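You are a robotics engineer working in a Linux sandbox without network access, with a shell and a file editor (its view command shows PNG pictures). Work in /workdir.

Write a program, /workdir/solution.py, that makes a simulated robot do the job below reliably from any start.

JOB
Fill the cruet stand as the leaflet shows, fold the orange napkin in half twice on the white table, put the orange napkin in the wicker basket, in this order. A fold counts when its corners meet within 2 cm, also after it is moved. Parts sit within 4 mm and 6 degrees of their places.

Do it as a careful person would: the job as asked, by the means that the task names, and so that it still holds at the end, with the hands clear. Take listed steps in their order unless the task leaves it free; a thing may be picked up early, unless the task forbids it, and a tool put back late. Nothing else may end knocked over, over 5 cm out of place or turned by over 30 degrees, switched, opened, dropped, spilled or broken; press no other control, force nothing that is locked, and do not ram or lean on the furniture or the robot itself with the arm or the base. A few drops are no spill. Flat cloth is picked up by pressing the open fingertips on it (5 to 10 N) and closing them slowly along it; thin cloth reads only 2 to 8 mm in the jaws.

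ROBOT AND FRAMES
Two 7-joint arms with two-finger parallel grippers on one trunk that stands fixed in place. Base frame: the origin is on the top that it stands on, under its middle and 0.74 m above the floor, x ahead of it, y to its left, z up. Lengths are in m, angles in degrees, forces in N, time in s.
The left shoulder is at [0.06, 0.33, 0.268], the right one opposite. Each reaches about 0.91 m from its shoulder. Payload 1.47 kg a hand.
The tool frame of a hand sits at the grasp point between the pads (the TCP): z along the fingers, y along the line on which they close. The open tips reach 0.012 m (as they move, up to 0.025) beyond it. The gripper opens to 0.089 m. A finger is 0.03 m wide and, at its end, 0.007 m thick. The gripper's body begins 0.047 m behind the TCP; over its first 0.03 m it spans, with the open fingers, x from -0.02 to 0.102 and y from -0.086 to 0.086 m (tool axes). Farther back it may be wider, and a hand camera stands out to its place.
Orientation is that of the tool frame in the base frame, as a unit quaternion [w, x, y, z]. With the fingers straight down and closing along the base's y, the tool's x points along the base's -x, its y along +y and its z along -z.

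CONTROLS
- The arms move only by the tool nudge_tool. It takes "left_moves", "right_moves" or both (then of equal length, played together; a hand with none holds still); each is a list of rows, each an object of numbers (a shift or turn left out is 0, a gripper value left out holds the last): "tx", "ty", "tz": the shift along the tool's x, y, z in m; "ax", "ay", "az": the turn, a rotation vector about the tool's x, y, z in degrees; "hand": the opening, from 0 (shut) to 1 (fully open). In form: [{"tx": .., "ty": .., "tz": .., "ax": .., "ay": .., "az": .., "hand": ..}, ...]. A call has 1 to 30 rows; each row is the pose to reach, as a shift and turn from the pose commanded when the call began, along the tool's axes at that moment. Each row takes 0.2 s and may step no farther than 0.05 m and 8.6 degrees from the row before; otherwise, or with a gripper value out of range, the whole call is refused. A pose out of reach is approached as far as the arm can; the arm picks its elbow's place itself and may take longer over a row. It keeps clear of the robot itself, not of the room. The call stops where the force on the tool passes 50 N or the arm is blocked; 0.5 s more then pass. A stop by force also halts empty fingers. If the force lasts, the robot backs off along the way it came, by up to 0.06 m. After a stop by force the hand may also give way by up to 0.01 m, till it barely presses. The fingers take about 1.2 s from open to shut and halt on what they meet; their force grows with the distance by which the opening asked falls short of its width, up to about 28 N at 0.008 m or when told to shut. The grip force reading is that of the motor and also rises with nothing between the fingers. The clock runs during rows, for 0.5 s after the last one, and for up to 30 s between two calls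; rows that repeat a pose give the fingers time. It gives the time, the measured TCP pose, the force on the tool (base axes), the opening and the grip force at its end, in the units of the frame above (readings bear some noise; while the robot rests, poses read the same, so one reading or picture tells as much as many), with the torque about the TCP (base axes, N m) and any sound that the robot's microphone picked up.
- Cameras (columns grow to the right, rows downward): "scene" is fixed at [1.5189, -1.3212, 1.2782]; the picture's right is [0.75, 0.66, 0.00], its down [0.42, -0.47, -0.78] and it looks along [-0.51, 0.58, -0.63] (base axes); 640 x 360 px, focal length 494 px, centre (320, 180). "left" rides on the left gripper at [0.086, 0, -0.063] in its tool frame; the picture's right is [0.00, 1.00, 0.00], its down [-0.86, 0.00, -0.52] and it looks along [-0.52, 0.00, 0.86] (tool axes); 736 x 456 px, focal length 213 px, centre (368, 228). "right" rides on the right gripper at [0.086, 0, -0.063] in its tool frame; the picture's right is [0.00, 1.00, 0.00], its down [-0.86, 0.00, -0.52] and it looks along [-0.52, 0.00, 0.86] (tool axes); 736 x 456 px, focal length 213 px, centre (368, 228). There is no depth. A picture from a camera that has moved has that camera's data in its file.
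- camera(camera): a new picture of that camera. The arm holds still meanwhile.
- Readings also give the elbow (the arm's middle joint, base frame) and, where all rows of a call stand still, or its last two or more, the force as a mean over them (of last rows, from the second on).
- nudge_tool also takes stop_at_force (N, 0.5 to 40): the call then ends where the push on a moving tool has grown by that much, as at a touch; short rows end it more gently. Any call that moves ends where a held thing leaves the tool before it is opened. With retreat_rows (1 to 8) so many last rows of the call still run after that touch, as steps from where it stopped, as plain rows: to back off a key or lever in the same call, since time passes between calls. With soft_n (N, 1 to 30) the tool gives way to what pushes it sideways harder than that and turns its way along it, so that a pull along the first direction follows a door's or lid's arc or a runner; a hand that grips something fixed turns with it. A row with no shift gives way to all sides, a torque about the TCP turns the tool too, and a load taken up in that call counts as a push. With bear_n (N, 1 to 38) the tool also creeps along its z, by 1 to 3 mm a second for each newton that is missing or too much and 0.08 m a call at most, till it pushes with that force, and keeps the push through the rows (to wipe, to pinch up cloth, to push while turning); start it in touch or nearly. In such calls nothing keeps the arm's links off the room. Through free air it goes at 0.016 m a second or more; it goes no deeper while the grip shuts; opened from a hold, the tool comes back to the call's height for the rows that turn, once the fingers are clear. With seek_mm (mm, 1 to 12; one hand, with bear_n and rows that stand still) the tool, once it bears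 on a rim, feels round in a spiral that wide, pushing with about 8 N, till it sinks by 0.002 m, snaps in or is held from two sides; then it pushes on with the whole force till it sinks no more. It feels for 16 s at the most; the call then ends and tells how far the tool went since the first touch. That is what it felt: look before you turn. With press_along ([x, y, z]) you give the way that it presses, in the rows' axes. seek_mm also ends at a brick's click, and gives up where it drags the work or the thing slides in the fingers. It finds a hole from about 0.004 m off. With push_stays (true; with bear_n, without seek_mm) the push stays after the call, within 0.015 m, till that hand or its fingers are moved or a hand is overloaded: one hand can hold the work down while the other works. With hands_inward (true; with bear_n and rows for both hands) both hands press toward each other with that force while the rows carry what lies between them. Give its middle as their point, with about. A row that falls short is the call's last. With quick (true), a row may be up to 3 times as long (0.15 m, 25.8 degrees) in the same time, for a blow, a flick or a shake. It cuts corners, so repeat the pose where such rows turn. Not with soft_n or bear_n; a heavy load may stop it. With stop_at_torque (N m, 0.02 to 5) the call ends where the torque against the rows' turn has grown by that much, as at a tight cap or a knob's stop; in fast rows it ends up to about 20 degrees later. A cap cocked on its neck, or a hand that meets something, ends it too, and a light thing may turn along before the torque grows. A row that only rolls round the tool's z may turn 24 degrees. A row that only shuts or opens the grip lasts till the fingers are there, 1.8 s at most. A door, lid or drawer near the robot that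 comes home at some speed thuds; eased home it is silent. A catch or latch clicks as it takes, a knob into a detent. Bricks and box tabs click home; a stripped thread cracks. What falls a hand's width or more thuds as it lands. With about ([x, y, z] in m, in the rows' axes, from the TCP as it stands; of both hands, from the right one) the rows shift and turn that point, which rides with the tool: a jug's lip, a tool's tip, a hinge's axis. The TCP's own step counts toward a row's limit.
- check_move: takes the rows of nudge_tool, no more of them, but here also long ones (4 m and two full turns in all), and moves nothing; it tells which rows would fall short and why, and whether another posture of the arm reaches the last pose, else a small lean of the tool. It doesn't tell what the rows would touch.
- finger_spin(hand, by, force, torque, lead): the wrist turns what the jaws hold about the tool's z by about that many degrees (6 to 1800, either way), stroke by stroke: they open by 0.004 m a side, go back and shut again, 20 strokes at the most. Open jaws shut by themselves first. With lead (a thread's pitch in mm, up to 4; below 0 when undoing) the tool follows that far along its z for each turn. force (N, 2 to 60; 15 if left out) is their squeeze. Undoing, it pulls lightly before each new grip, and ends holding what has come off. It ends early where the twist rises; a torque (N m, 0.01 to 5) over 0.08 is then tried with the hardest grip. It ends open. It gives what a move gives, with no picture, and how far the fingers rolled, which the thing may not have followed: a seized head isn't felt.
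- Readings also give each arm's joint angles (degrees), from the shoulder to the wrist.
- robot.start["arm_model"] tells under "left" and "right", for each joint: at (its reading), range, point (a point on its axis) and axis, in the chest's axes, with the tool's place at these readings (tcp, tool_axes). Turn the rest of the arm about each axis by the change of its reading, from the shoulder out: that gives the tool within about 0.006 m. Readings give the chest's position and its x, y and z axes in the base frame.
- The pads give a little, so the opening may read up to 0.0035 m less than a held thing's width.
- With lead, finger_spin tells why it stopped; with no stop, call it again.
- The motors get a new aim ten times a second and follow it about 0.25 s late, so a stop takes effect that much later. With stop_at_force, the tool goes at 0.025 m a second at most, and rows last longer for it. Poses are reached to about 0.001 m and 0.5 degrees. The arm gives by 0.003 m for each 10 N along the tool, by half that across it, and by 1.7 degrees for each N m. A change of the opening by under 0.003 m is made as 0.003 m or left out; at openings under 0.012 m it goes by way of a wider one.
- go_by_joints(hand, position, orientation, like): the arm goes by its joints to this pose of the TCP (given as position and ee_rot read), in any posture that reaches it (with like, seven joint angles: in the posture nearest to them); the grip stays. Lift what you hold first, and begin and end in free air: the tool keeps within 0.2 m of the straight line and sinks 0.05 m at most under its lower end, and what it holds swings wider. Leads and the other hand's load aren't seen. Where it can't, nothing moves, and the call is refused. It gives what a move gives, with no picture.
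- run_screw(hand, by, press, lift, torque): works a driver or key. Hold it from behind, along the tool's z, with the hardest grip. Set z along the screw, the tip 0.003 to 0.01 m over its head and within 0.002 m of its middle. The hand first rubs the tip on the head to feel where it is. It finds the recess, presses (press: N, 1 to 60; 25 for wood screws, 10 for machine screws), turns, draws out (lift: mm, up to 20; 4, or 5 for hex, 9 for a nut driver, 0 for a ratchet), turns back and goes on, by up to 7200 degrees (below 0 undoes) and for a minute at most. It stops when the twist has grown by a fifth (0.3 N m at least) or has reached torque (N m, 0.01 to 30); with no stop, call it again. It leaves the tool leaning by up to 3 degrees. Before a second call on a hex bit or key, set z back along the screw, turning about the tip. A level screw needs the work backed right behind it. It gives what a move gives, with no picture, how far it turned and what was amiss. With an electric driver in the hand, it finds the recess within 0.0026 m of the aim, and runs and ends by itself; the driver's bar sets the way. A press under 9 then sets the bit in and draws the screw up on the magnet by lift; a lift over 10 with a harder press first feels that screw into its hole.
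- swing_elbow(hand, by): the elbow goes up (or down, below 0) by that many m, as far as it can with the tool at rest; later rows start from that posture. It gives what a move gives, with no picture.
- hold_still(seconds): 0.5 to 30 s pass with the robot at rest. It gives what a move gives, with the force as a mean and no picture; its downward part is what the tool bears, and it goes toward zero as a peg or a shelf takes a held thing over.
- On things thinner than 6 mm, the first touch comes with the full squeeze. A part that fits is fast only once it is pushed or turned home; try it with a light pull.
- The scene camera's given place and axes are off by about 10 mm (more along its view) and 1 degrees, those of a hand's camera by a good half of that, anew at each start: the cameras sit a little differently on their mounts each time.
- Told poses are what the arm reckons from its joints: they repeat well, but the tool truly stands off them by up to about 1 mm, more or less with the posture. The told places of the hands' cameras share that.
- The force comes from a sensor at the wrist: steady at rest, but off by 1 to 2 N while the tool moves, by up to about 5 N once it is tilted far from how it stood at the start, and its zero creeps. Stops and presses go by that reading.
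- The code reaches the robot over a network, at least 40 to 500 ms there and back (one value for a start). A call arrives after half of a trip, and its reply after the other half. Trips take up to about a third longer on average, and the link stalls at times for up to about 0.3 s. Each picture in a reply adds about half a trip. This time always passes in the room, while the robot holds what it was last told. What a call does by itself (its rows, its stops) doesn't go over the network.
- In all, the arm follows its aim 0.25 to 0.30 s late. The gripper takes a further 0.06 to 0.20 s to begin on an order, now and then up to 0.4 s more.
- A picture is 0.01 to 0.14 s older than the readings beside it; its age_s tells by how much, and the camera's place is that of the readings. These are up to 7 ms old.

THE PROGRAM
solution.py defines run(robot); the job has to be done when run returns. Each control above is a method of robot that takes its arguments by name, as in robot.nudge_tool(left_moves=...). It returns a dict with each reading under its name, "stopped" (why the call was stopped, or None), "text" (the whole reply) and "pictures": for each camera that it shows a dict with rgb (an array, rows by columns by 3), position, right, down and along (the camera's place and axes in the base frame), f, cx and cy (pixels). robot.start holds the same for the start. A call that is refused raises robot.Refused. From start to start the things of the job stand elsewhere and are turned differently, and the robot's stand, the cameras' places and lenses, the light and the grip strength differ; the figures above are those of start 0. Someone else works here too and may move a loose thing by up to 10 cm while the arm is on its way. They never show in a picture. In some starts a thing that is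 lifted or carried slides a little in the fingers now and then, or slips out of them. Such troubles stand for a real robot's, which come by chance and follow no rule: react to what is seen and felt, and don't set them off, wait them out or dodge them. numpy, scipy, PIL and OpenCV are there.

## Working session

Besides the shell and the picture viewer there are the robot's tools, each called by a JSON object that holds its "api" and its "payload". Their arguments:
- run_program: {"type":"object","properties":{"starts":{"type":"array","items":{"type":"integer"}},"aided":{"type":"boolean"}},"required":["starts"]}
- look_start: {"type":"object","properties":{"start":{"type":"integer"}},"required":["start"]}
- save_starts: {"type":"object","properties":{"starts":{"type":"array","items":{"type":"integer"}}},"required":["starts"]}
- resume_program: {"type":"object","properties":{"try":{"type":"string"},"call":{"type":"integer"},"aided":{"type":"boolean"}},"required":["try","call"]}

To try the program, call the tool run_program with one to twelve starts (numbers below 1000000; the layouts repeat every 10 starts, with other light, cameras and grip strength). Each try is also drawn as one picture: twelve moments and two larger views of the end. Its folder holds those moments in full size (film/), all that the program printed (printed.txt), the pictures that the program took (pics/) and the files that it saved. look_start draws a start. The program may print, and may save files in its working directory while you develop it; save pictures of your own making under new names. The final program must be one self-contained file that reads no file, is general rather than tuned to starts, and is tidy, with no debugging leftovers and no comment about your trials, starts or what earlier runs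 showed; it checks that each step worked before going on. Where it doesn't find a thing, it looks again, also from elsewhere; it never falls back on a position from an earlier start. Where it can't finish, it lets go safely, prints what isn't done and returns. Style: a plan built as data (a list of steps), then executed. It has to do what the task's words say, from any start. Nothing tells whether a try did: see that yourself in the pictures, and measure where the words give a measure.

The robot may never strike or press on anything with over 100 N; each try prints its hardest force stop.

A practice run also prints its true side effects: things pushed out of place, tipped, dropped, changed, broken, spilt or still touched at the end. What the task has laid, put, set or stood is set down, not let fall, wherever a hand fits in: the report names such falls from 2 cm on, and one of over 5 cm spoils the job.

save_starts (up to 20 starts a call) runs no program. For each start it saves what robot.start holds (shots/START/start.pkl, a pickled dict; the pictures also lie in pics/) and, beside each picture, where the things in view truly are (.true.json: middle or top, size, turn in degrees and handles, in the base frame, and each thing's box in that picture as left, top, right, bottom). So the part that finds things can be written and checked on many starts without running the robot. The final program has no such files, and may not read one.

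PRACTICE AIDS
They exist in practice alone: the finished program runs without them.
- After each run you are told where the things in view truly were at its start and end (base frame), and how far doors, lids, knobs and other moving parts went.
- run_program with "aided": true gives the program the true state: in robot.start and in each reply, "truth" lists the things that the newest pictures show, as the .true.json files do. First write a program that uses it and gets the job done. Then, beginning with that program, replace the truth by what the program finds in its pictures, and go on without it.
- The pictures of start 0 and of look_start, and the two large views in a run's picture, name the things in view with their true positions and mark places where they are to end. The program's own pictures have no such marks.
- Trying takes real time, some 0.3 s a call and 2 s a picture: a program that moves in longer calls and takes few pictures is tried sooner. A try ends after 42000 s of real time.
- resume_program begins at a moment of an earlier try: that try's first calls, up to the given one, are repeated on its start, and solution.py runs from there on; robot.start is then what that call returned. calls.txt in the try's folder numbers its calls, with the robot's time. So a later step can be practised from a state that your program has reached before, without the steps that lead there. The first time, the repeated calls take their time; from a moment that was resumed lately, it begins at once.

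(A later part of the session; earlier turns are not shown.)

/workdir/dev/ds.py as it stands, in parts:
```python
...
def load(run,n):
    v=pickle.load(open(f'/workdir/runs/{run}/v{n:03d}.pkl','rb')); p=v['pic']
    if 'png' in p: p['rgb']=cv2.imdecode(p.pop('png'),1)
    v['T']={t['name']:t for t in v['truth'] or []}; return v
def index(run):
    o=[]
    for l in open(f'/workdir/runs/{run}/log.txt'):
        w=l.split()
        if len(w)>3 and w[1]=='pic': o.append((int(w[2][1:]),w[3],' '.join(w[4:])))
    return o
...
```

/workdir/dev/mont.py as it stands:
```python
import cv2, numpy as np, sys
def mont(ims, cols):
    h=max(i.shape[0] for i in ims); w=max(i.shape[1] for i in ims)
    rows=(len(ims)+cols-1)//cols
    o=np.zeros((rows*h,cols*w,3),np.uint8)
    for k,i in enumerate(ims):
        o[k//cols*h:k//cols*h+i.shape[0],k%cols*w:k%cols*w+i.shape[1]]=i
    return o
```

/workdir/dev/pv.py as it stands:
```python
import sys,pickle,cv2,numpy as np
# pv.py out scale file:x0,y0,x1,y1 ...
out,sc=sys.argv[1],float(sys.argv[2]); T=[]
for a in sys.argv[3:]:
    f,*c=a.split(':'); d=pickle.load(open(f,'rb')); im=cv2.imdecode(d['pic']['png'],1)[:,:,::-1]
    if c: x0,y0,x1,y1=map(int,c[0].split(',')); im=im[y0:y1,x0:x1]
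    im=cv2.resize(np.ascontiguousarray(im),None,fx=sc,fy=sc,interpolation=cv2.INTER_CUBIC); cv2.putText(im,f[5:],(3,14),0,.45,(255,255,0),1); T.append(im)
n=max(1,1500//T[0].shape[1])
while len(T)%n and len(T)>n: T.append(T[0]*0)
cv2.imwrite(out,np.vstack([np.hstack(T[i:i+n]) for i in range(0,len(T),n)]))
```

{"api": "run_program", "payload": {"starts": [0,1,2,3,4,5,7,8], "aided": true}}

```text
start 0: the program ran to its end; ended at 410 s after 200 calls; force stops 0; side effects: none; picture: runs/047_start0/film.png
truly, at the start (base frame, m): cruet stand middle [0.485, -0.145, 0.082], turned 90.0 degrees; table oil bottle middle [0.676, -0.338, 0.068], turned 81.0 degrees; green sauce bottle middle [0.765, -0.353, 0.068], turned 81.0 degrees; table vinegar bottle middle [0.587, -0.323, 0.068], turned 81.0 degrees; table salt shaker middle [0.629, -0.406, 0.037], turned 81.0 degrees; table pepper shaker middle [0.767, -0.429, 0.037], turned 81.0 degrees; table paprika shaker middle [0.56, -0.394, 0.037], turned 81.0 degrees; toothpick holder middle [0.698, -0.418, 0.037], turned 81.0 degrees; orange napkin middle [0.663, 0.375, 0.0], its own corners [[0.838, 0.196, 0.001], [0.839, 0.54, 0.001], [0.497, 0.547, 0.001], [0.496, 0.203, 0.001]], 100% lying open; white table top [0.39, -0.025, 0.0], turned 90.0 degrees; wicker basket inside top [0.7, 0.006, 0.004], turned 94.0 degrees; cruet leaflet middle [0.229, -0.368, 0.133], turned 86.0 degrees
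truly, at the end (base frame, m): cruet stand middle [0.485, -0.145, 0.082], turned 90.0 degrees; table oil bottle middle [0.461, -0.216, 0.078], turned -105.0 degrees; green sauce bottle middle [0.461, -0.144, 0.078], turned 82.0 degrees; table vinegar bottle middle [0.46, -0.073, 0.078], turned 80.0 degrees; table salt shaker middle [0.654, -0.413, 0.02], turned 43.0 degrees; table pepper shaker middle [0.767, -0.429, 0.037], turned 81.0 degrees; table paprika shaker middle [0.56, -0.394, 0.037], turned 81.0 degrees; toothpick holder middle [0.701, -0.416, 0.037], turned 81.0 degrees; orange napkin middle [0.663, 0.375, 0.0], its own corners [[0.838, 0.196, 0.001], [0.839, 0.54, 0.001], [0.497, 0.547, 0.001], [0.496, 0.203, 0.001]], 100% lying open; white table top [0.39, -0.025, 0.0], turned 90.0 degrees; wicker basket inside top [0.7, 0.006, 0.004], turned 94.0 degrees; wicker basket middle [0.7, 0.006, 0.019], turned 94.0 degrees; cruet leaflet middle [0.229, -0.368, 0.133], turned 86.0 degrees; burger press plunger middle [0.49, 0.72, 0.302], slid to -0.0 (shut 0.0, open 0.085); brown cruet tray middle [0.671, -0.37, 0.006], turned 81.0 degrees
truly, parts that move: burger press plunger slides from 0 (shut) to 85 (open) mm: -0 at the start, -0 to -0 on the way, -0 at the end; take-away box inner wall turns from 90 (shut) to 0 (open) degrees: 0 at the start, 0 to 0 on the way, 0 at the end
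Could not put the salt shaker in its ring: the salt shaker did not get into its ring
Not done: put the salt shaker in its ring; put the pepper shaker in its ring; put the paprika shaker in its ring; put the toothpick holder in its ring; fold the napkin in half; fold the napkin in half again; put the napkin in the basket
oil b lies 90 88 (-1,-3) (0, 0, 0) up: 0 (-3,-2) | salt  lies 90 71 (-131,136,8) (180, 10, 0) up: 90 the fingers missed | salt  pick: None salt  pick: None salt  pick: None salt  pick: None salt  pick: None salt  pick: None

start 1: the program ran to its end; ended at 559 s after 267 calls; force stops 0; side effects: none; picture: runs/047_start1/film.png
truly, at the start (base frame, m): cruet stand middle [0.485, -0.045, 0.082], turned 90.0 degrees; table oil bottle middle [0.684, -0.261, 0.068], turned 88.0 degrees; green sauce bottle middle [0.774, -0.265, 0.068], turned 88.0 degrees; table vinegar bottle middle [0.594, -0.257, 0.068], turned 88.0 degrees; table salt shaker middle [0.646, -0.334, 0.037], turned 88.0 degrees; table pepper shaker middle [0.785, -0.34, 0.037], turned 88.0 degrees; table paprika shaker middle [0.576, -0.331, 0.037], turned 88.0 degrees; toothpick holder middle [0.716, -0.337, 0.037], turned 88.0 degrees; orange napkin middle [0.612, 0.437, 0.0], its own corners [[0.8, 0.272, 0.001], [0.774, 0.615, 0.001], [0.433, 0.595, 0.001], [0.459, 0.252, 0.001]], 100% lying open; white table top [0.39, 0.075, 0.0], turned 90.0 degrees; wicker basket inside top [0.693, 0.087, 0.004], turned 91.0 degrees; cruet leaflet middle [0.27, -0.297, 0.133], turned 90.0 degrees
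truly, at the end (base frame, m): cruet stand middle [0.485, -0.045, 0.082], turned 90.0 degrees; table oil bottle middle [0.461, -0.117, 0.078], turned 81.0 degrees; green sauce bottle middle [0.462, -0.046, 0.078], turned 77.0 degrees; table vinegar bottle middle [0.461, 0.028, 0.078], turned 80.0 degrees; table salt shaker middle [0.527, -0.129, 0.047], turned 88.0 degrees; table pepper shaker middle [0.527, -0.073, 0.047], turned -25.0 degrees; table paprika shaker middle [0.527, -0.017, 0.047], turned 8.0 degrees; toothpick holder middle [0.527, 0.039, 0.047], turned 88.0 degrees; orange napkin middle [0.612, 0.437, 0.0], its own corners [[0.8, 0.272, 0.001], [0.774, 0.615, 0.001], [0.433, 0.595, 0.001], [0.459, 0.252, 0.001]], 100% lying open; white table top [0.39, 0.075, 0.0], turned 90.0 degrees; wicker basket inside top [0.693, 0.087, 0.004], turned 91.0 degrees; wicker basket middle [0.693, 0.087, 0.019], turned 91.0 degrees; brown cruet tray middle [0.682, -0.294, 0.006], turned 88.0 degrees; cruet leaflet middle [0.27, -0.297, 0.133], turned 90.0 degrees; burger press plunger middle [0.49, 0.82, 0.302], slid to -0.0 (shut 0.0, open 0.085)
truly, parts that move: burger press plunger slides from 0 (shut) to 85 (open) mm: -0 at the start, -0 to -0 on the way, -0 at the end
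The stand is filled, and the napkin lies folded in the basket.
oil b rim x2  green pick: stopped in row 5 (right hand): the held thing left the tool; the commanded pose is now the measured one peppe setdown peppe lies 90 90 (0,0) (180, 0, 0) up: 0 (-5,-6) |

start 2: the program ran to its end; ended at 490 s after 245 calls; force stops 0; side effects: none; picture: runs/047_start2/film.png
truly, at the start (base frame, m): cruet stand middle [0.485, -0.249, 0.082], turned 91.0 degrees; table oil bottle middle [0.639, -0.441, 0.068], turned 93.0 degrees; green sauce bottle middle [0.729, -0.436, 0.068], turned 93.0 degrees; table vinegar bottle middle [0.549, -0.446, 0.068], turned 93.0 degrees; table salt shaker middle [0.608, -0.518, 0.037], turned 93.0 degrees; table pepper shaker middle [0.748, -0.51, 0.037], turned 93.0 degrees; table paprika shaker middle [0.538, -0.521, 0.037], turned 93.0 degrees; toothpick holder middle [0.678, -0.514, 0.037], turned 93.0 degrees; orange napkin middle [0.619, 0.246, 0.0], its own corners [[0.805, 0.078, 0.001], [0.784, 0.421, 0.001], [0.442, 0.407, 0.001], [0.463, 0.064, 0.001]], 100% lying open; white table top [0.39, -0.125, 0.0], turned 90.0 degrees; wicker basket inside top [0.699, -0.117, 0.004], turned 88.0 degrees; cruet leaflet middle [0.239, -0.46, 0.133], turned 93.0 degrees; wicker basket middle [0.699, -0.117, 0.019], turned 88.0 degrees
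truly, at the end (base frame, m): cruet stand middle [0.485, -0.249, 0.082], turned 91.0 degrees; table oil bottle middle [0.462, -0.322, 0.078], turned 104.0 degrees; green sauce bottle middle [0.462, -0.25, 0.078], turned 103.0 degrees; table vinegar bottle middle [0.462, -0.178, 0.078], turned 68.0 degrees; table salt shaker middle [0.528, -0.333, 0.047], turned 111.0 degrees; table pepper shaker middle [0.529, -0.277, 0.047], turned 69.0 degrees; table paprika shaker middle [0.527, -0.221, 0.047], turned 115.0 degrees; toothpick holder middle [0.526, -0.166, 0.047], turned 111.0 degrees; orange napkin middle [0.619, 0.246, 0.0], its own corners [[0.805, 0.078, 0.001], [0.784, 0.421, 0.001], [0.442, 0.407, 0.001], [0.463, 0.064, 0.001]], 100% lying open; white table top [0.39, -0.125, 0.0], turned 90.0 degrees; wicker basket inside top [0.699, -0.117, 0.004], turned 88.0 degrees; wicker basket middle [0.699, -0.117, 0.019], turned 88.0 degrees; burger press plunger middle [0.49, 0.62, 0.302], slid to -0.0 (shut 0.0, open 0.085); brown cruet tray middle [0.641, -0.475, 0.006], turned 93.0 degrees; cruet leaflet middle [0.249, -0.461, 0.133], turned 91.0 degrees
truly, parts that move: burger press plunger slides from 0 (shut) to 85 (open) mm: -0 at the start, -0 to -0 on the way, -0 at the end
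The stand is filled, and the napkin lies folded in the basket.
vineg lies 40 39 (-1,0) (180, 50, 0) up: 0 (-2,-2) | peppe rim x2  tooth rim x1

start 3: the program ran to its end; ended at 520 s after 272 calls; force stops 0; side effects: none; picture: runs/047_start3/film.png
truly, at the start (base frame, m): cruet stand middle [0.466, 0.052, 0.082], turned 91.0 degrees; table oil bottle middle [0.665, -0.168, 0.068], turned 87.0 degrees; green sauce bottle middle [0.755, -0.174, 0.068], turned 87.0 degrees; table vinegar bottle middle [0.575, -0.163, 0.068], turned 87.0 degrees; table salt shaker middle [0.626, -0.241, 0.037], turned 87.0 degrees; table pepper shaker middle [0.766, -0.249, 0.037], turned 87.0 degrees; table paprika shaker middle [0.556, -0.237, 0.037], turned 87.0 degrees; toothpick holder middle [0.696, -0.245, 0.037], turned 87.0 degrees; orange napkin middle [0.645, 0.561, 0.0], its own corners [[0.838, 0.402, 0.001], [0.802, 0.743, 0.001], [0.461, 0.714, 0.001], [0.497, 0.372, 0.001]], 100% lying open; white table top [0.39, 0.175, 0.0], turned 90.0 degrees; wicker basket inside top [0.71, 0.126, 0.004], turned 93.0 degrees
truly, at the end (base frame, m): cruet stand middle [0.467, 0.052, 0.082], turned 91.0 degrees; table oil bottle middle [0.444, -0.021, 0.078], turned 75.0 degrees; green sauce bottle middle [0.442, 0.052, 0.078], turned 74.0 degrees; table vinegar bottle middle [0.442, 0.124, 0.078], turned 69.0 degrees; table salt shaker middle [0.509, -0.031, 0.047], turned 109.0 degrees; table pepper shaker middle [0.509, 0.025, 0.047], turned 81.0 degrees; table paprika shaker middle [0.508, 0.081, 0.047], turned 79.0 degrees; toothpick holder middle [0.508, 0.137, 0.047], turned -30.0 degrees; orange napkin middle [0.645, 0.561, 0.0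], its own corners [[0.838, 0.402, 0.001], [0.802, 0.743, 0.001], [0.461, 0.714, 0.001], [0.497, 0.372, 0.001]], 100% lying open; white table top [0.39, 0.175, 0.0], turned 90.0 degrees; wicker basket inside top [0.71, 0.126, 0.004], turned 93.0 degrees; wicker basket middle [0.71, 0.126, 0.019], turned 93.0 degrees; cruet leaflet middle [0.26, -0.163, 0.133], turned 98.0 degrees; brown cruet tray middle [0.666, -0.205, 0.006], turned 86.0 degrees; burger press plunger middle [0.49, 0.92, 0.302], slid to -0.0 (shut 0.0, open 0.085)
truly, parts that move: burger press plunger slides from 0 (shut) to 85 (open) mm: -0 at the start, -0 to -0 on the way, -0 at the end
The stand is filled, and the napkin lies folded in the basket.
salt  lies 90 90 (2,-2) (0, 0, 0) up: 0 (-6,-6) | peppe pick: stopped in row 6 (right hand): the held thing left the tool; the commanded pose is now the measured one peppe rim x1  tooth lies 90 86 (-2,0) (180, 0, 0) up: 0 (-6,-5) |

start 4: the program ran to its end; ended at 373 s after 198 calls; force stops 0; side effects: none; picture: runs/047_start4/film.png
truly, at the start (base frame, m): cruet stand middle [0.485, 0.005, 0.082], turned 90.0 degrees; table oil bottle middle [0.636, -0.18, 0.068], turned 98.0 degrees; green sauce bottle middle [0.725, -0.168, 0.068], turned 98.0 degrees; table vinegar bottle middle [0.547, -0.192, 0.068], turned 98.0 degrees; table salt shaker middle [0.611, -0.259, 0.037], turned 98.0 degrees; table pepper shaker middle [0.75, -0.241, 0.037], turned 98.0 degrees; table paprika shaker middle [0.542, -0.269, 0.037], turned 98.0 degrees; toothpick holder middle [0.68, -0.25, 0.037], turned 98.0 degrees; orange napkin middle [0.647, 0.527, 0.0], its own corners [[0.813, 0.339, 0.001], [0.831, 0.683, 0.001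], [0.49, 0.707, 0.001], [0.472, 0.363, 0.001]], 100% lying open; white table top [0.39, 0.125, 0.0], turned 90.0 degrees; wicker basket inside top [0.699, 0.159, 0.004], turned 95.0 degrees; cruet leaflet middle [0.252, -0.215, 0.133], turned 87.0 degrees
truly, at the end (base frame, m): cruet stand middle [0.485, 0.005, 0.082], turned 90.0 degrees; table oil bottle middle [0.46, -0.068, 0.078], turned 82.0 degrees; green sauce bottle middle [0.461, 0.005, 0.078], turned 69.0 degrees; table vinegar bottle middle [0.462, 0.076, 0.078], turned 82.0 degrees; table salt shaker middle [0.526, -0.079, 0.047], turned 40.0 degrees; table pepper shaker middle [0.707, -0.217, 0.02], turned 95.0 degrees; table paprika shaker middle [0.542, -0.269, 0.037], turned 98.0 degrees; toothpick holder middle [0.68, -0.251, 0.037], turned 98.0 degrees; orange napkin middle [0.647, 0.527, 0.0], its own corners [[0.813, 0.339, 0.001], [0.831, 0.683, 0.001], [0.49, 0.707, 0.001], [0.472, 0.363, 0.001]], 100% lying open; white table top [0.39, 0.125, 0.0], turned 90.0 degrees; wicker basket inside top [0.699, 0.159, 0.004], turned 95.0 degrees; brown cruet tray middle [0.64, -0.213, 0.006], turned 98.0 degrees; wicker basket middle [0.699, 0.159, 0.019], turned 95.0 degrees; burger press plunger middle [0.49, 0.87, 0.302], slid to -0.0 (shut 0.0, open 0.085)
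truly, parts that move: burger press plunger slides from 0 (shut) to 85 (open) mm: -0 at the start, -0 to -0 on the way, -0 at the end
Could not put the pepper shaker in its ring: a cruet stands out of reach
Not done: put the pepper shaker in its ring; put the paprika shaker in its ring; put the toothpick holder in its ring; fold the napkin in half; fold the napkin in half again; put the napkin in the basket
salt  carry: stopped in row 8 (right hand): the held thing left the tool; the commanded pose is now the measured one salt  lies 90 90 (-1,-1) (0, 0, 0) up: 0 (-8,-6) | peppe pick: None peppe lies 90 90 (-1,3) (180, 0, 0) up: 90 the fingers did not get round it | peppe pick: a cruet stands out of reach

start 5: the program ran to its end; ended at 454 s after 235 calls; force stops 0; side effects: napkin basket was pushed out of place; picture: runs/047_start5/film.png
truly, at the start (base frame, m): cruet stand middle [0.485, -0.095, 0.082], turned 90.0 degrees; table oil bottle middle [0.651, -0.292, 0.068], turned 80.0 degrees; green sauce bottle middle [0.739, -0.307, 0.068], turned 80.0 degrees; table vinegar bottle middle [0.562, -0.276, 0.068], turned 80.0 degrees; table salt shaker middle [0.603, -0.36, 0.037], turned 80.0 degrees; table pepper shaker middle [0.741, -0.384, 0.037], turned 80.0 degrees; table paprika shaker middle [0.534, -0.348, 0.037], turned 80.0 degrees; toothpick holder middle [0.672, -0.372, 0.037], turned 80.0 degrees; orange napkin middle [0.665, 0.389, 0.0], its own corners [[0.834, 0.204, 0.001], [0.846, 0.547, 0.001], [0.505, 0.567, 0.001], [0.492, 0.223, 0.001]], 100% lying open; white table top [0.39, 0.025, 0.0], turned 90.0 degrees; wicker basket inside top [0.706, -0.007, 0.004], turned 98.0 degrees; cruet leaflet middle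 [0.249, -0.325, 0.133], turned 100.0 degrees
truly, at the end (base frame, m): cruet stand middle [0.486, -0.095, 0.082], turned 90.0 degrees; table oil bottle middle [0.462, -0.167, 0.078], turned 79.0 degrees; green sauce bottle middle [0.461, -0.094, 0.078], turned 79.0 degrees; table vinegar bottle middle [0.462, -0.023, 0.078], turned 170.0 degrees; table salt shaker middle [0.528, -0.179, 0.047], turned 77.0 degrees; table pepper shaker middle [0.527, -0.123, 0.047], turned 62.0 degrees; table paprika shaker middle [0.528, -0.067, 0.047], turned 81.0 degrees; toothpick holder middle [0.528, -0.01, 0.047], turned 83.0 degrees; orange napkin middle [0.665, 0.389, 0.0], its own corners [[0.834, 0.204, 0.001], [0.846, 0.547, 0.001], [0.505, 0.567, 0.001], [0.492, 0.223, 0.001]], 100% lying open; white table top [0.39, 0.025, 0.0], turned 90.0 degrees; brown cruet tray middle [0.645, -0.325, 0.006], turned 80.0 degrees; cruet leaflet middle [0.249, -0.325, 0.133], turned 100.0 degrees; burger press plunger middle [0.49, 0.77, 0.302], slid to -0.0 (shut 0.0, open 0.085)
truly, parts that move: burger press plunger slides from 0 (shut) to 85 (open) mm: -0 at the start, -0 to -0 on the way, -0 at the end
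The stand is filled, and the napkin lies folded in the basket.
vineg lies 90 90 (1,-2) (0, 0, 0) up: 0 (-3,-2) | salt  rim x1

start 7: the program ran to its end; ended at 486 s after 256 calls; force stops 0; side effects: none; picture: runs/047_start7/film.png
truly, at the start (base frame, m): cruet stand middle [0.485, -0.145, 0.082], turned 90.0 degrees; table oil bottle middle [0.654, -0.334, 0.068], turned 94.0 degrees; green sauce bottle middle [0.744, -0.328, 0.068], turned 94.0 degrees; table vinegar bottle middle [0.565, -0.341, 0.068], turned 94.0 degrees; table salt shaker middle [0.625, -0.412, 0.037], turned 94.0 degrees; table pepper shaker middle [0.764, -0.402, 0.037], turned 94.0 degrees; table paprika shaker middle [0.555, -0.416, 0.037], turned 94.0 degrees; toothpick holder middle [0.694, -0.407, 0.037], turned 94.0 degrees; orange napkin middle [0.653, 0.349, 0.0], its own corners [[0.836, 0.179, 0.001], [0.821, 0.522, 0.001], [0.479, 0.513, 0.001], [0.494, 0.17, 0.001]], 100% lying open; white table top [0.39, -0.025, 0.0], turned 90.0 degrees; wicker basket inside top [0.694, -0.009, 0.004], turned 88.0 degrees
truly, at the end (base frame, m): cruet stand middle [0.485, -0.145, 0.082], turned 90.0 degrees; table oil bottle middle [0.461, -0.218, 0.078], turned 95.0 degrees; green sauce bottle middle [0.461, -0.144, 0.078], turned 87.0 degrees; table vinegar bottle middle [0.461, -0.073, 0.078], turned 95.0 degrees; table salt shaker middle [0.526, -0.229, 0.047], turned 102.0 degrees; table pepper shaker middle [0.527, -0.174, 0.047], turned -13.0 degrees; table paprika shaker middle [0.526, -0.117, 0.047], turned -111.0 degrees; toothpick holder middle [0.528, -0.062, 0.047], turned 100.0 degrees; orange napkin middle [0.653, 0.349, 0.0],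 its own corners [[0.836, 0.179, 0.001], [0.821, 0.522, 0.001], [0.479, 0.513, 0.001], [0.494, 0.17, 0.001]], 100% lying open; white table top [0.39, -0.025, 0.0], turned 90.0 degrees; wicker basket inside top [0.694, -0.009, 0.004], turned 88.0 degrees; wicker basket middle [0.694, -0.009, 0.019], turned 88.0 degrees; brown cruet tray middle [0.657, -0.367, 0.006], turned 94.0 degrees; burger press plunger middle [0.49, 0.72, 0.302], slid to -0.0 (shut 0.0, open 0.085); cruet leaflet middle [0.227, -0.361, 0.133], turned 92.0 degrees
truly, parts that move: burger press plunger slides from 0 (shut) to 85 (open) mm: -0 at the start, -0 to -0 on the way, -0 at the end
The stand is filled, and the napkin lies folded in the basket.
peppe lies 90 86 (0,0) (180, 0, 0) up: 0 (-7,-6) | papri lies 90 94 (0,1) (0, 0, 0) up: 0 (-6,-6) | tooth rim x1

start 8: the program ran to its end; ended at 417 s after 184 calls; force stops 0; side effects: none; picture: runs/047_start8/film.png
truly, at the start (base frame, m): cruet stand middle [0.472, -0.242, 0.082], turned 89.0 degrees; table oil bottle middle [0.676, -0.435, 0.068], turned 96.0 degrees; green sauce bottle middle [0.765, -0.425, 0.068], turned 96.0 degrees; table vinegar bottle middle [0.586, -0.445, 0.068], turned 96.0 degrees; table salt shaker middle [0.649, -0.514, 0.037], turned 96.0 degrees; table pepper shaker middle [0.788, -0.498, 0.037], turned 96.0 degrees; table paprika shaker middle [0.58, -0.521, 0.037], turned 96.0 degrees; toothpick holder middle [0.719, -0.506, 0.037], turned 96.0 degrees; orange napkin middle [0.638, 0.286, 0.0], its own corners [[0.808, 0.102, 0.001], [0.818, 0.445, 0.001], [0.477, 0.463, 0.001], [0.466, 0.119, 0.001]], 100% lying open; white table top [0.39, -0.125, 0.0], turned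 90.0 degrees; wicker basket inside top [0.697, -0.11, 0.004], turned 100.0 degrees; cruet leaflet middle [0.269, -0.472, 0.133], turned 95.0 degrees; wicker basket middle [0.697, -0.11, 0.019], turned 100.0 degrees
truly, at the end (base frame, m): cruet stand middle [0.472, -0.242, 0.082], turned 89.0 degrees; table oil bottle middle [0.445, -0.313, 0.078], turned 104.0 degrees; green sauce bottle middle [0.447, -0.241, 0.078], turned 102.0 degrees; table vinegar bottle middle [0.449, -0.169, 0.078], turned 108.0 degrees; table salt shaker middle [0.603, -0.445, 0.02], turned 66.0 degrees; table pepper shaker middle [0.788, -0.498, 0.037], turned 96.0 degrees; table paprika shaker middle [0.579, -0.521, 0.037], turned 96.0 degrees; toothpick holder middle [0.719, -0.506, 0.037], turned 96.0 degrees; orange napkin middle [0.638, 0.286, 0.0], its own corners [[0.808, 0.102, 0.001], [0.818, 0.445, 0.001], [0.477, 0.463, 0.001], [0.466, 0.119, 0.001]], 100% lying open; white table top [0.39, -0.125, 0.0], turned 90.0 degrees; wicker basket inside top [0.697, -0.11, 0.004], turned 100.0 degrees; burger press plunger middle [0.49, 0.62, 0.302], slid to -0.0 (shut 0.0, open 0.085); cruet leaflet middle [0.265, -0.471, 0.133], turned 96.0 degrees; wicker basket middle [0.697, -0.11, 0.019], turned 100.0 degrees; brown cruet tray middle [0.679, -0.467, 0.006], turned 96.0 degrees
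truly, parts that move: burger press plunger slides from 0 (shut) to 85 (open) mm: -0 at the start, -0 to -0 on the way, -0 at the end
Could not put the salt shaker in its ring: the salt shaker did not get into its ring
Not done: put the salt shaker in its ring; put the pepper shaker in its ring; put the paprika shaker in its ring; put the toothpick holder in its ring; fold the napkin in half; fold the napkin in half again; put the napkin in the basket
vineg rim x2  salt  pick: None salt  pick: None salt  pick: None salt  pick: None salt  pick: None salt  lies 90 90 (-274,169) (0, 10, -7) up: 90 it lies elsewhere | salt  pick: None
```

```bash
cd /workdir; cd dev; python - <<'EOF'
from ds import *
for run,name in(('047_start5','wicker basket'),):
    last=None
    for n,c,t in index(run):
        v=load(run,n); b=v['T'].get(name)
        if b:
            k=(b.get('centre'),b.get('yaw'))
            if k!=last: print(n,t,k); last=k
EOF
cd ..; grep -n "## fallen\|lies\|up:" runs/047_start5/log.txt | cut -c1-150; for s in 0 8 4; do echo $s; grep "## fallen\|pic.*find_ag" runs/047_start$s/log.txt | cut -c1-130 | sed -n '1,40p' | awk '/pic/{printf "%s ",$3;next}{print}' | tail -9; done; grep -n "pepper.*_take_fallen" runs/047_start4/log.txt | cut -c1-260
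```

```text
1 calibrate/_calibrate ([0.706, -0.007, 0.019], 98.0)
21 put_in_stand:vinegar/_drop ([0.719, -0.005, 0.019], 102.0)
44:41 100.7 put_in_stand:oil/_seat  {'stop_at_force': 3} R5 [0.4621, -0.1673, 0.1319] F[-0.1, -0.2, -1.5] M[0.03, -0.02, 0.02] o0.0211 g27.7 J[7.7, 1.
63:58 126.2 put_in_stand:green/_seat  {'stop_at_force': 3} R5 [0.4617, -0.0948, 0.1315] F[0.3, -0.3, -1.7] M[-0.07, -0.04, 0.0] o0.0211 g28.2 J[17.0, 
88:## fallen vinegar bottle [0.605, -0.152, 0.022] 90 (1,-2) -74 90 0.43
89:## vineg lies 90 90 (1,-2) (0, 0, 0)
98:90 197.8 put_in_stand:vinegar/_find_again/_stand_up/_put_on_spare  {'stop_at_force': 3} R10 [0.5759, -0.4854, 0.0421] F[-0.3, 0.1, 0.3] M[-0.1, 0.2
110:102 227.9 put_in_stand:vinegar/_find_again/_stand_up/_put_on_spare  {'stop_at_force': 3} R5 [0.5699, -0.4913, 0.0539] F[-0.2, -0.1, -2.0] M[0.0, -
113:## up: 0 (-3,-2) |
130:119 256.2 put_in_stand:vinegar/_seat  {'stop_at_force': 3} R5 [0.4623, -0.0223, 0.1343] F[-0.2, 0.1, -1.5] M[-0.02, -0.03, 0.01] o0.0211 g27.9 J[2
155:## fallen salt shaker [0.592, -0.299, 0.037] 0 (-86,81,-13) 138 79 0.18
170:155 320.7 put_in_stand:salt/_seat  {'stop_at_force': 3} R5 [0.5271, -0.1801, 0.0859] F[-0.4, 0.0, -0.2] M[-0.01, -0.05, 0.0] o0.0319 g27.6 J[27.1,
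175:160 327.6 put_in_stand:salt/_seat  {'stop_at_force': 3} R3 [0.5262, -0.1801, 0.0682] F[0.1, 0.0, 1.0] M[-0.01, 0.04, 0.01] o0.0319 g28.2 J[26.7, 1
202:## fallen pepper shaker [0.731, -0.365, 0.037] 0 (-17,-13) 50 58 0.13
217:197 393.0 put_in_stand:pepper/_seat  {'stop_at_force': 3} R5 [0.5285, -0.124, 0.0727] F[-0.3, -0.2, 1.3] M[-0.01, 0.0, 0.01] o0.0316 g28.2 J[14.0,
236:214 421.0 put_in_stand:paprika/_seat  {'stop_at_force': 3} R5 [0.5286, -0.0675, 0.0721] F[-0.5, -0.5, 1.1] M[0.02, 0.01, 0.0] o0.0316 g27.7 J[22.2
255:231 449.6 put_in_stand:toothpick/_seat  {'stop_at_force': 3} R5 [0.5279, -0.0104, 0.0664] F[-0.2, -0.1, 0.9] M[-0.01, 0.0, 0.0] o0.0316 g27.6 J[30
0
v014 v015 ## fallen oil bottle [0.666, -0.39, 0.026] 90 (-1,-3) -90 88 0.4
v016 v017 v018 v034 v035 ## fallen salt shaker [0.654, -0.413, 0.02] 90 (-131,136,8) 151 71 0.2
v036 v037 v038 v039 ## fallen salt shaker [0.654, -0.413, 0.02] 90 (-79,275,7) 98 104 0.13
v041 v042 ## fallen salt shaker [0.654, -0.413, 0.02] 90 (-88,332) 96 98 0.23
v044 v045 ## fallen salt shaker [0.654, -0.413, 0.02] 90 (-257,318,13) -64 58 0.2
v047 v048 ## fallen salt shaker [0.654, -0.413, 0.02] 90 (-332,263,10) -180 65 0.17
v050 v051 ## fallen salt shaker [0.654, -0.413, 0.02] 90 (-332,228) 89 90 0.27
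v052 v053 ## fallen salt shaker [0.654, -0.413, 0.02] 90 (-335,229) 82 88 0.23
8
v022 v023 ## fallen vinegar bottle [0.574, -0.435, 0.068] 0 (-95,108) -80 46 0.14
v031 v032 ## fallen salt shaker [0.603, -0.445, 0.02] 90 (107,63,10) -164 65 0.09
v034 v035 ## fallen salt shaker [0.603, -0.445, 0.02] 90 (-222,184,8) -68 70 0.2
v037 v038 ## fallen salt shaker [0.603, -0.445, 0.02] 90 (-433,82) 17 78 0.22
v039 v040 ## fallen salt shaker [0.603, -0.445, 0.02] 90 (-279,170) 95 89 0.23
v041 v042 ## fallen salt shaker [0.603, -0.445, 0.02] 90 (-271,171) 86 85 0.21
v043 v044 ## fallen salt shaker [0.603, -0.445, 0.02] 90 (-274,169) 95 90 0.25
v045 v046 v047 v048 ## fallen salt shaker [0.603, -0.445, 0.02] 90 (-411,85) 63 79 0.16
4
v018 v019 ## fallen green sauce bottle [0.619, -0.051, 0.064] 0 (2,-3,-9) -35 58 0.1
v030 v031 ## fallen salt shaker [0.589, -0.094, 0.016] 90 (-1,-1) 99 90 0.4
v032 v033 v034 v042 v043 ## fallen pepper shaker [0.707, -0.217, 0.02] 90 (-1,1) -172 90 0.17
v046 v047 ## fallen pepper shaker [0.707, -0.217, 0.02] 90 (-1,3) -172 90 0.18
v048 v049 v050 v051 ## fallen pepper shaker [0.707, -0.217, 0.02] 90 (0,2) -172 90 0.17
210:188 355.5 put_in_stand:pepper/_find_again/_stand_up/_take_fallen/glide   R8 [0.7027, -0.2144, 0.191] F[0.0, 0.3, 0.1] M[-0.05, 0.03, 0.0] o0.05 g0.0 J[9.2, 39.3, 1.7, 67.4, -1.4, 73.3, 3.5]  
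211:189 358.8 put_in_stand:pepper/_find_again/_stand_up/_take_fallen  {'stop_at_force': 8} R2 [0.7033, -0.2145, 0.1203] F[-0.1, 0.1, 0.2] M[-0.01, 0.01, -0.01] o0.05 g0.1 J[8.9, 42.6, 1.8, 73.5, -1.2, 64.2, 3.3]  
212:190 pic v048 right put_in_stand:pepper/_find_again/_stand_up/_take_fallen
213:191 362.5 put_in_stand:pepper/_find_again/_stand_up/_take_fallen  {'stop_at_force': 4} R9 [0.7042, -0.2155, 0.0715] F[0.0, 0.4, 0.8] M[-0.07, 0.04, 0.01] o0.05 g0.0 J[8.8, 48.1, 1.9, 71.7, -1.5, 62.6, 2.1] stopped in row 6 (right hand): the force on the to
```

View /workdir/runs/047_start5/film.png

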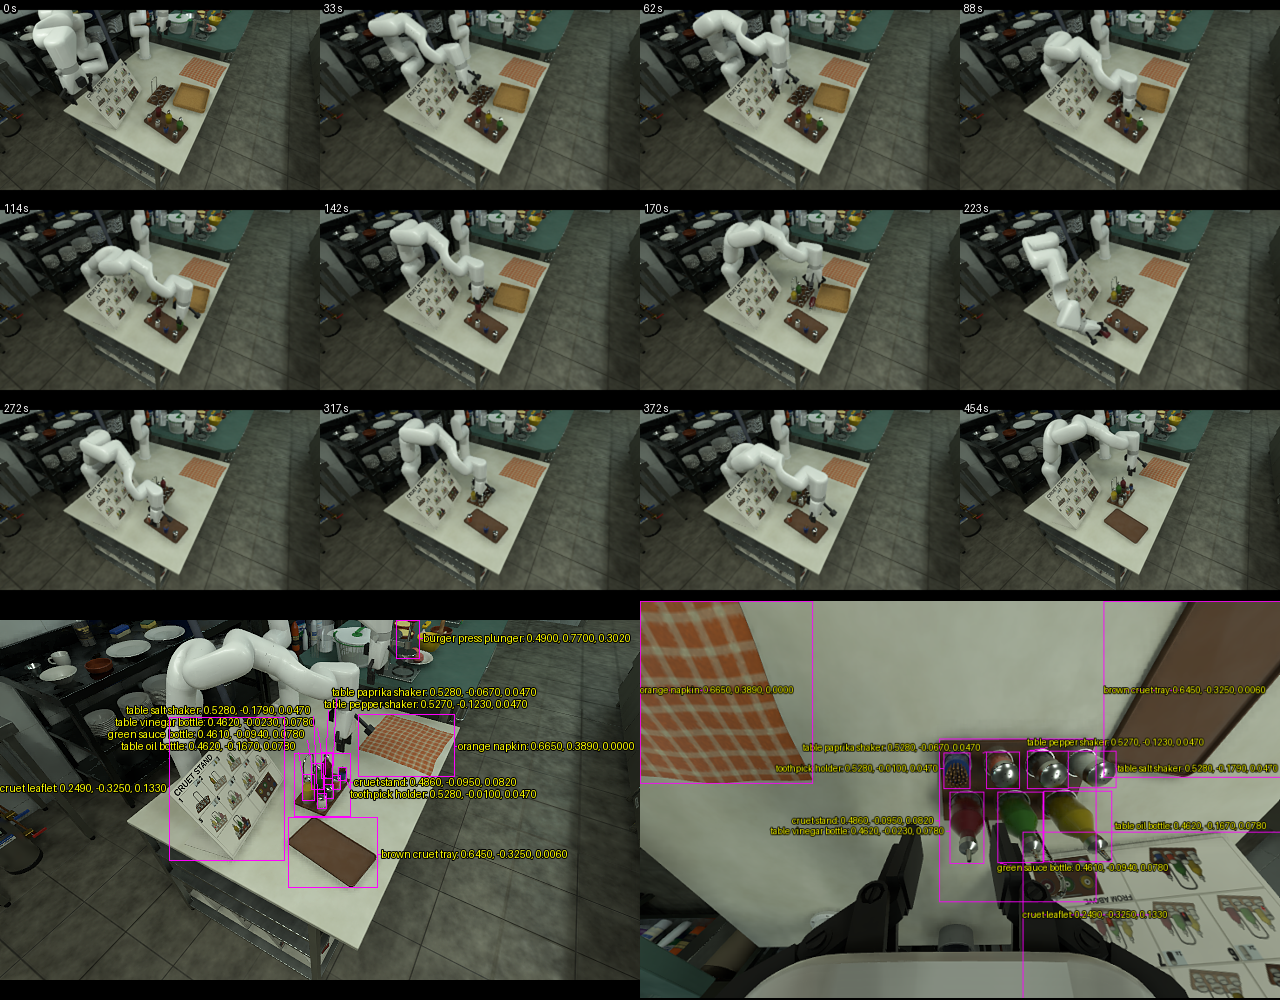

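```bash
cd /workdir && sed -n '90,99p' runs/047_start5/log.txt | cut -d' ' -f1,2,4- | sed 's/J\[.*\]//' | cut -c1-200; python dev/pv.py /tmp/a.png 0.68 runs/047_start5/v024.pkl runs/047_start5/v025.pkl runs/047_start4/v048.pkl runs/047_start0/v034.pkl runs/047_start0/v035.pkl runs/047_start0/v036.pkl runs/047_start8/v031.pkl runs/047_start8/v032.pkl runs/047_start4/v047.pkl
```

```text
82 170.5   R16 [0.5997, -0.1339, 0.1969] F[-0.1, 0.1, 0.3] M[-0.02, -0.02, 0.01] o0.0628 g0.1   
83 174.0  {'stop_at_force': 8} R2 [0.6003, -0.1338, 0.1279] F[-0.4, 0.2, 0.3] M[-0.03, -0.06, 0.02] o0.0628 g0.1   
84 pic right put_in_stand:vinegar/_find_again/_stand_up/_take_fallen
85 179.2  {'stop_at_force': 4} R10 [0.6001, -0.1347, 0.0375] F[-0.1, 0.1, 0.5] M[-0.03, -0.01, 0.02] o0.0628 g0.1   
86 184.9   R1 [0.6005, -0.1345, 0.0382] F[-0.4, 0.1, 3.1] M[-0.27, -0.13, -0.04] o0.048 g28.3   
87 187.4   R9 [0.5996, -0.1351, 0.1214] F[0.1, 0.5, -3.0] M[-0.27, 0.17, 0.0] o0.048 g27.7   
88 190.5   R12 [0.5883, -0.3095, 0.1201] F[-0.1, 0.4, -3.0] M[-0.16, 0.2, 0.01] o0.048 g28.0   
89 193.6   R12 [0.575, -0.4868, 0.1193] F[-0.2, -0.1, -3.0] M[0.02, 0.2, 0.0] o0.048 g27.8   
90 197.8  {'stop_at_force': 3} R10 [0.5759, -0.4854, 0.0421] F[-0.3, 0.1, 0.3] M[-0.1, 0.21, 0.02] o0.048 g28.4  stopped in row 9 (right hand): the force on the tool changed by as much as was asked; t
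91 199.1   R1 [0.5767, -0.4854, 0.0433] F[-0.4, 0.1, 1.5] M[-0.01, -0.05, 0.01] o0.0628 g0.1   
```

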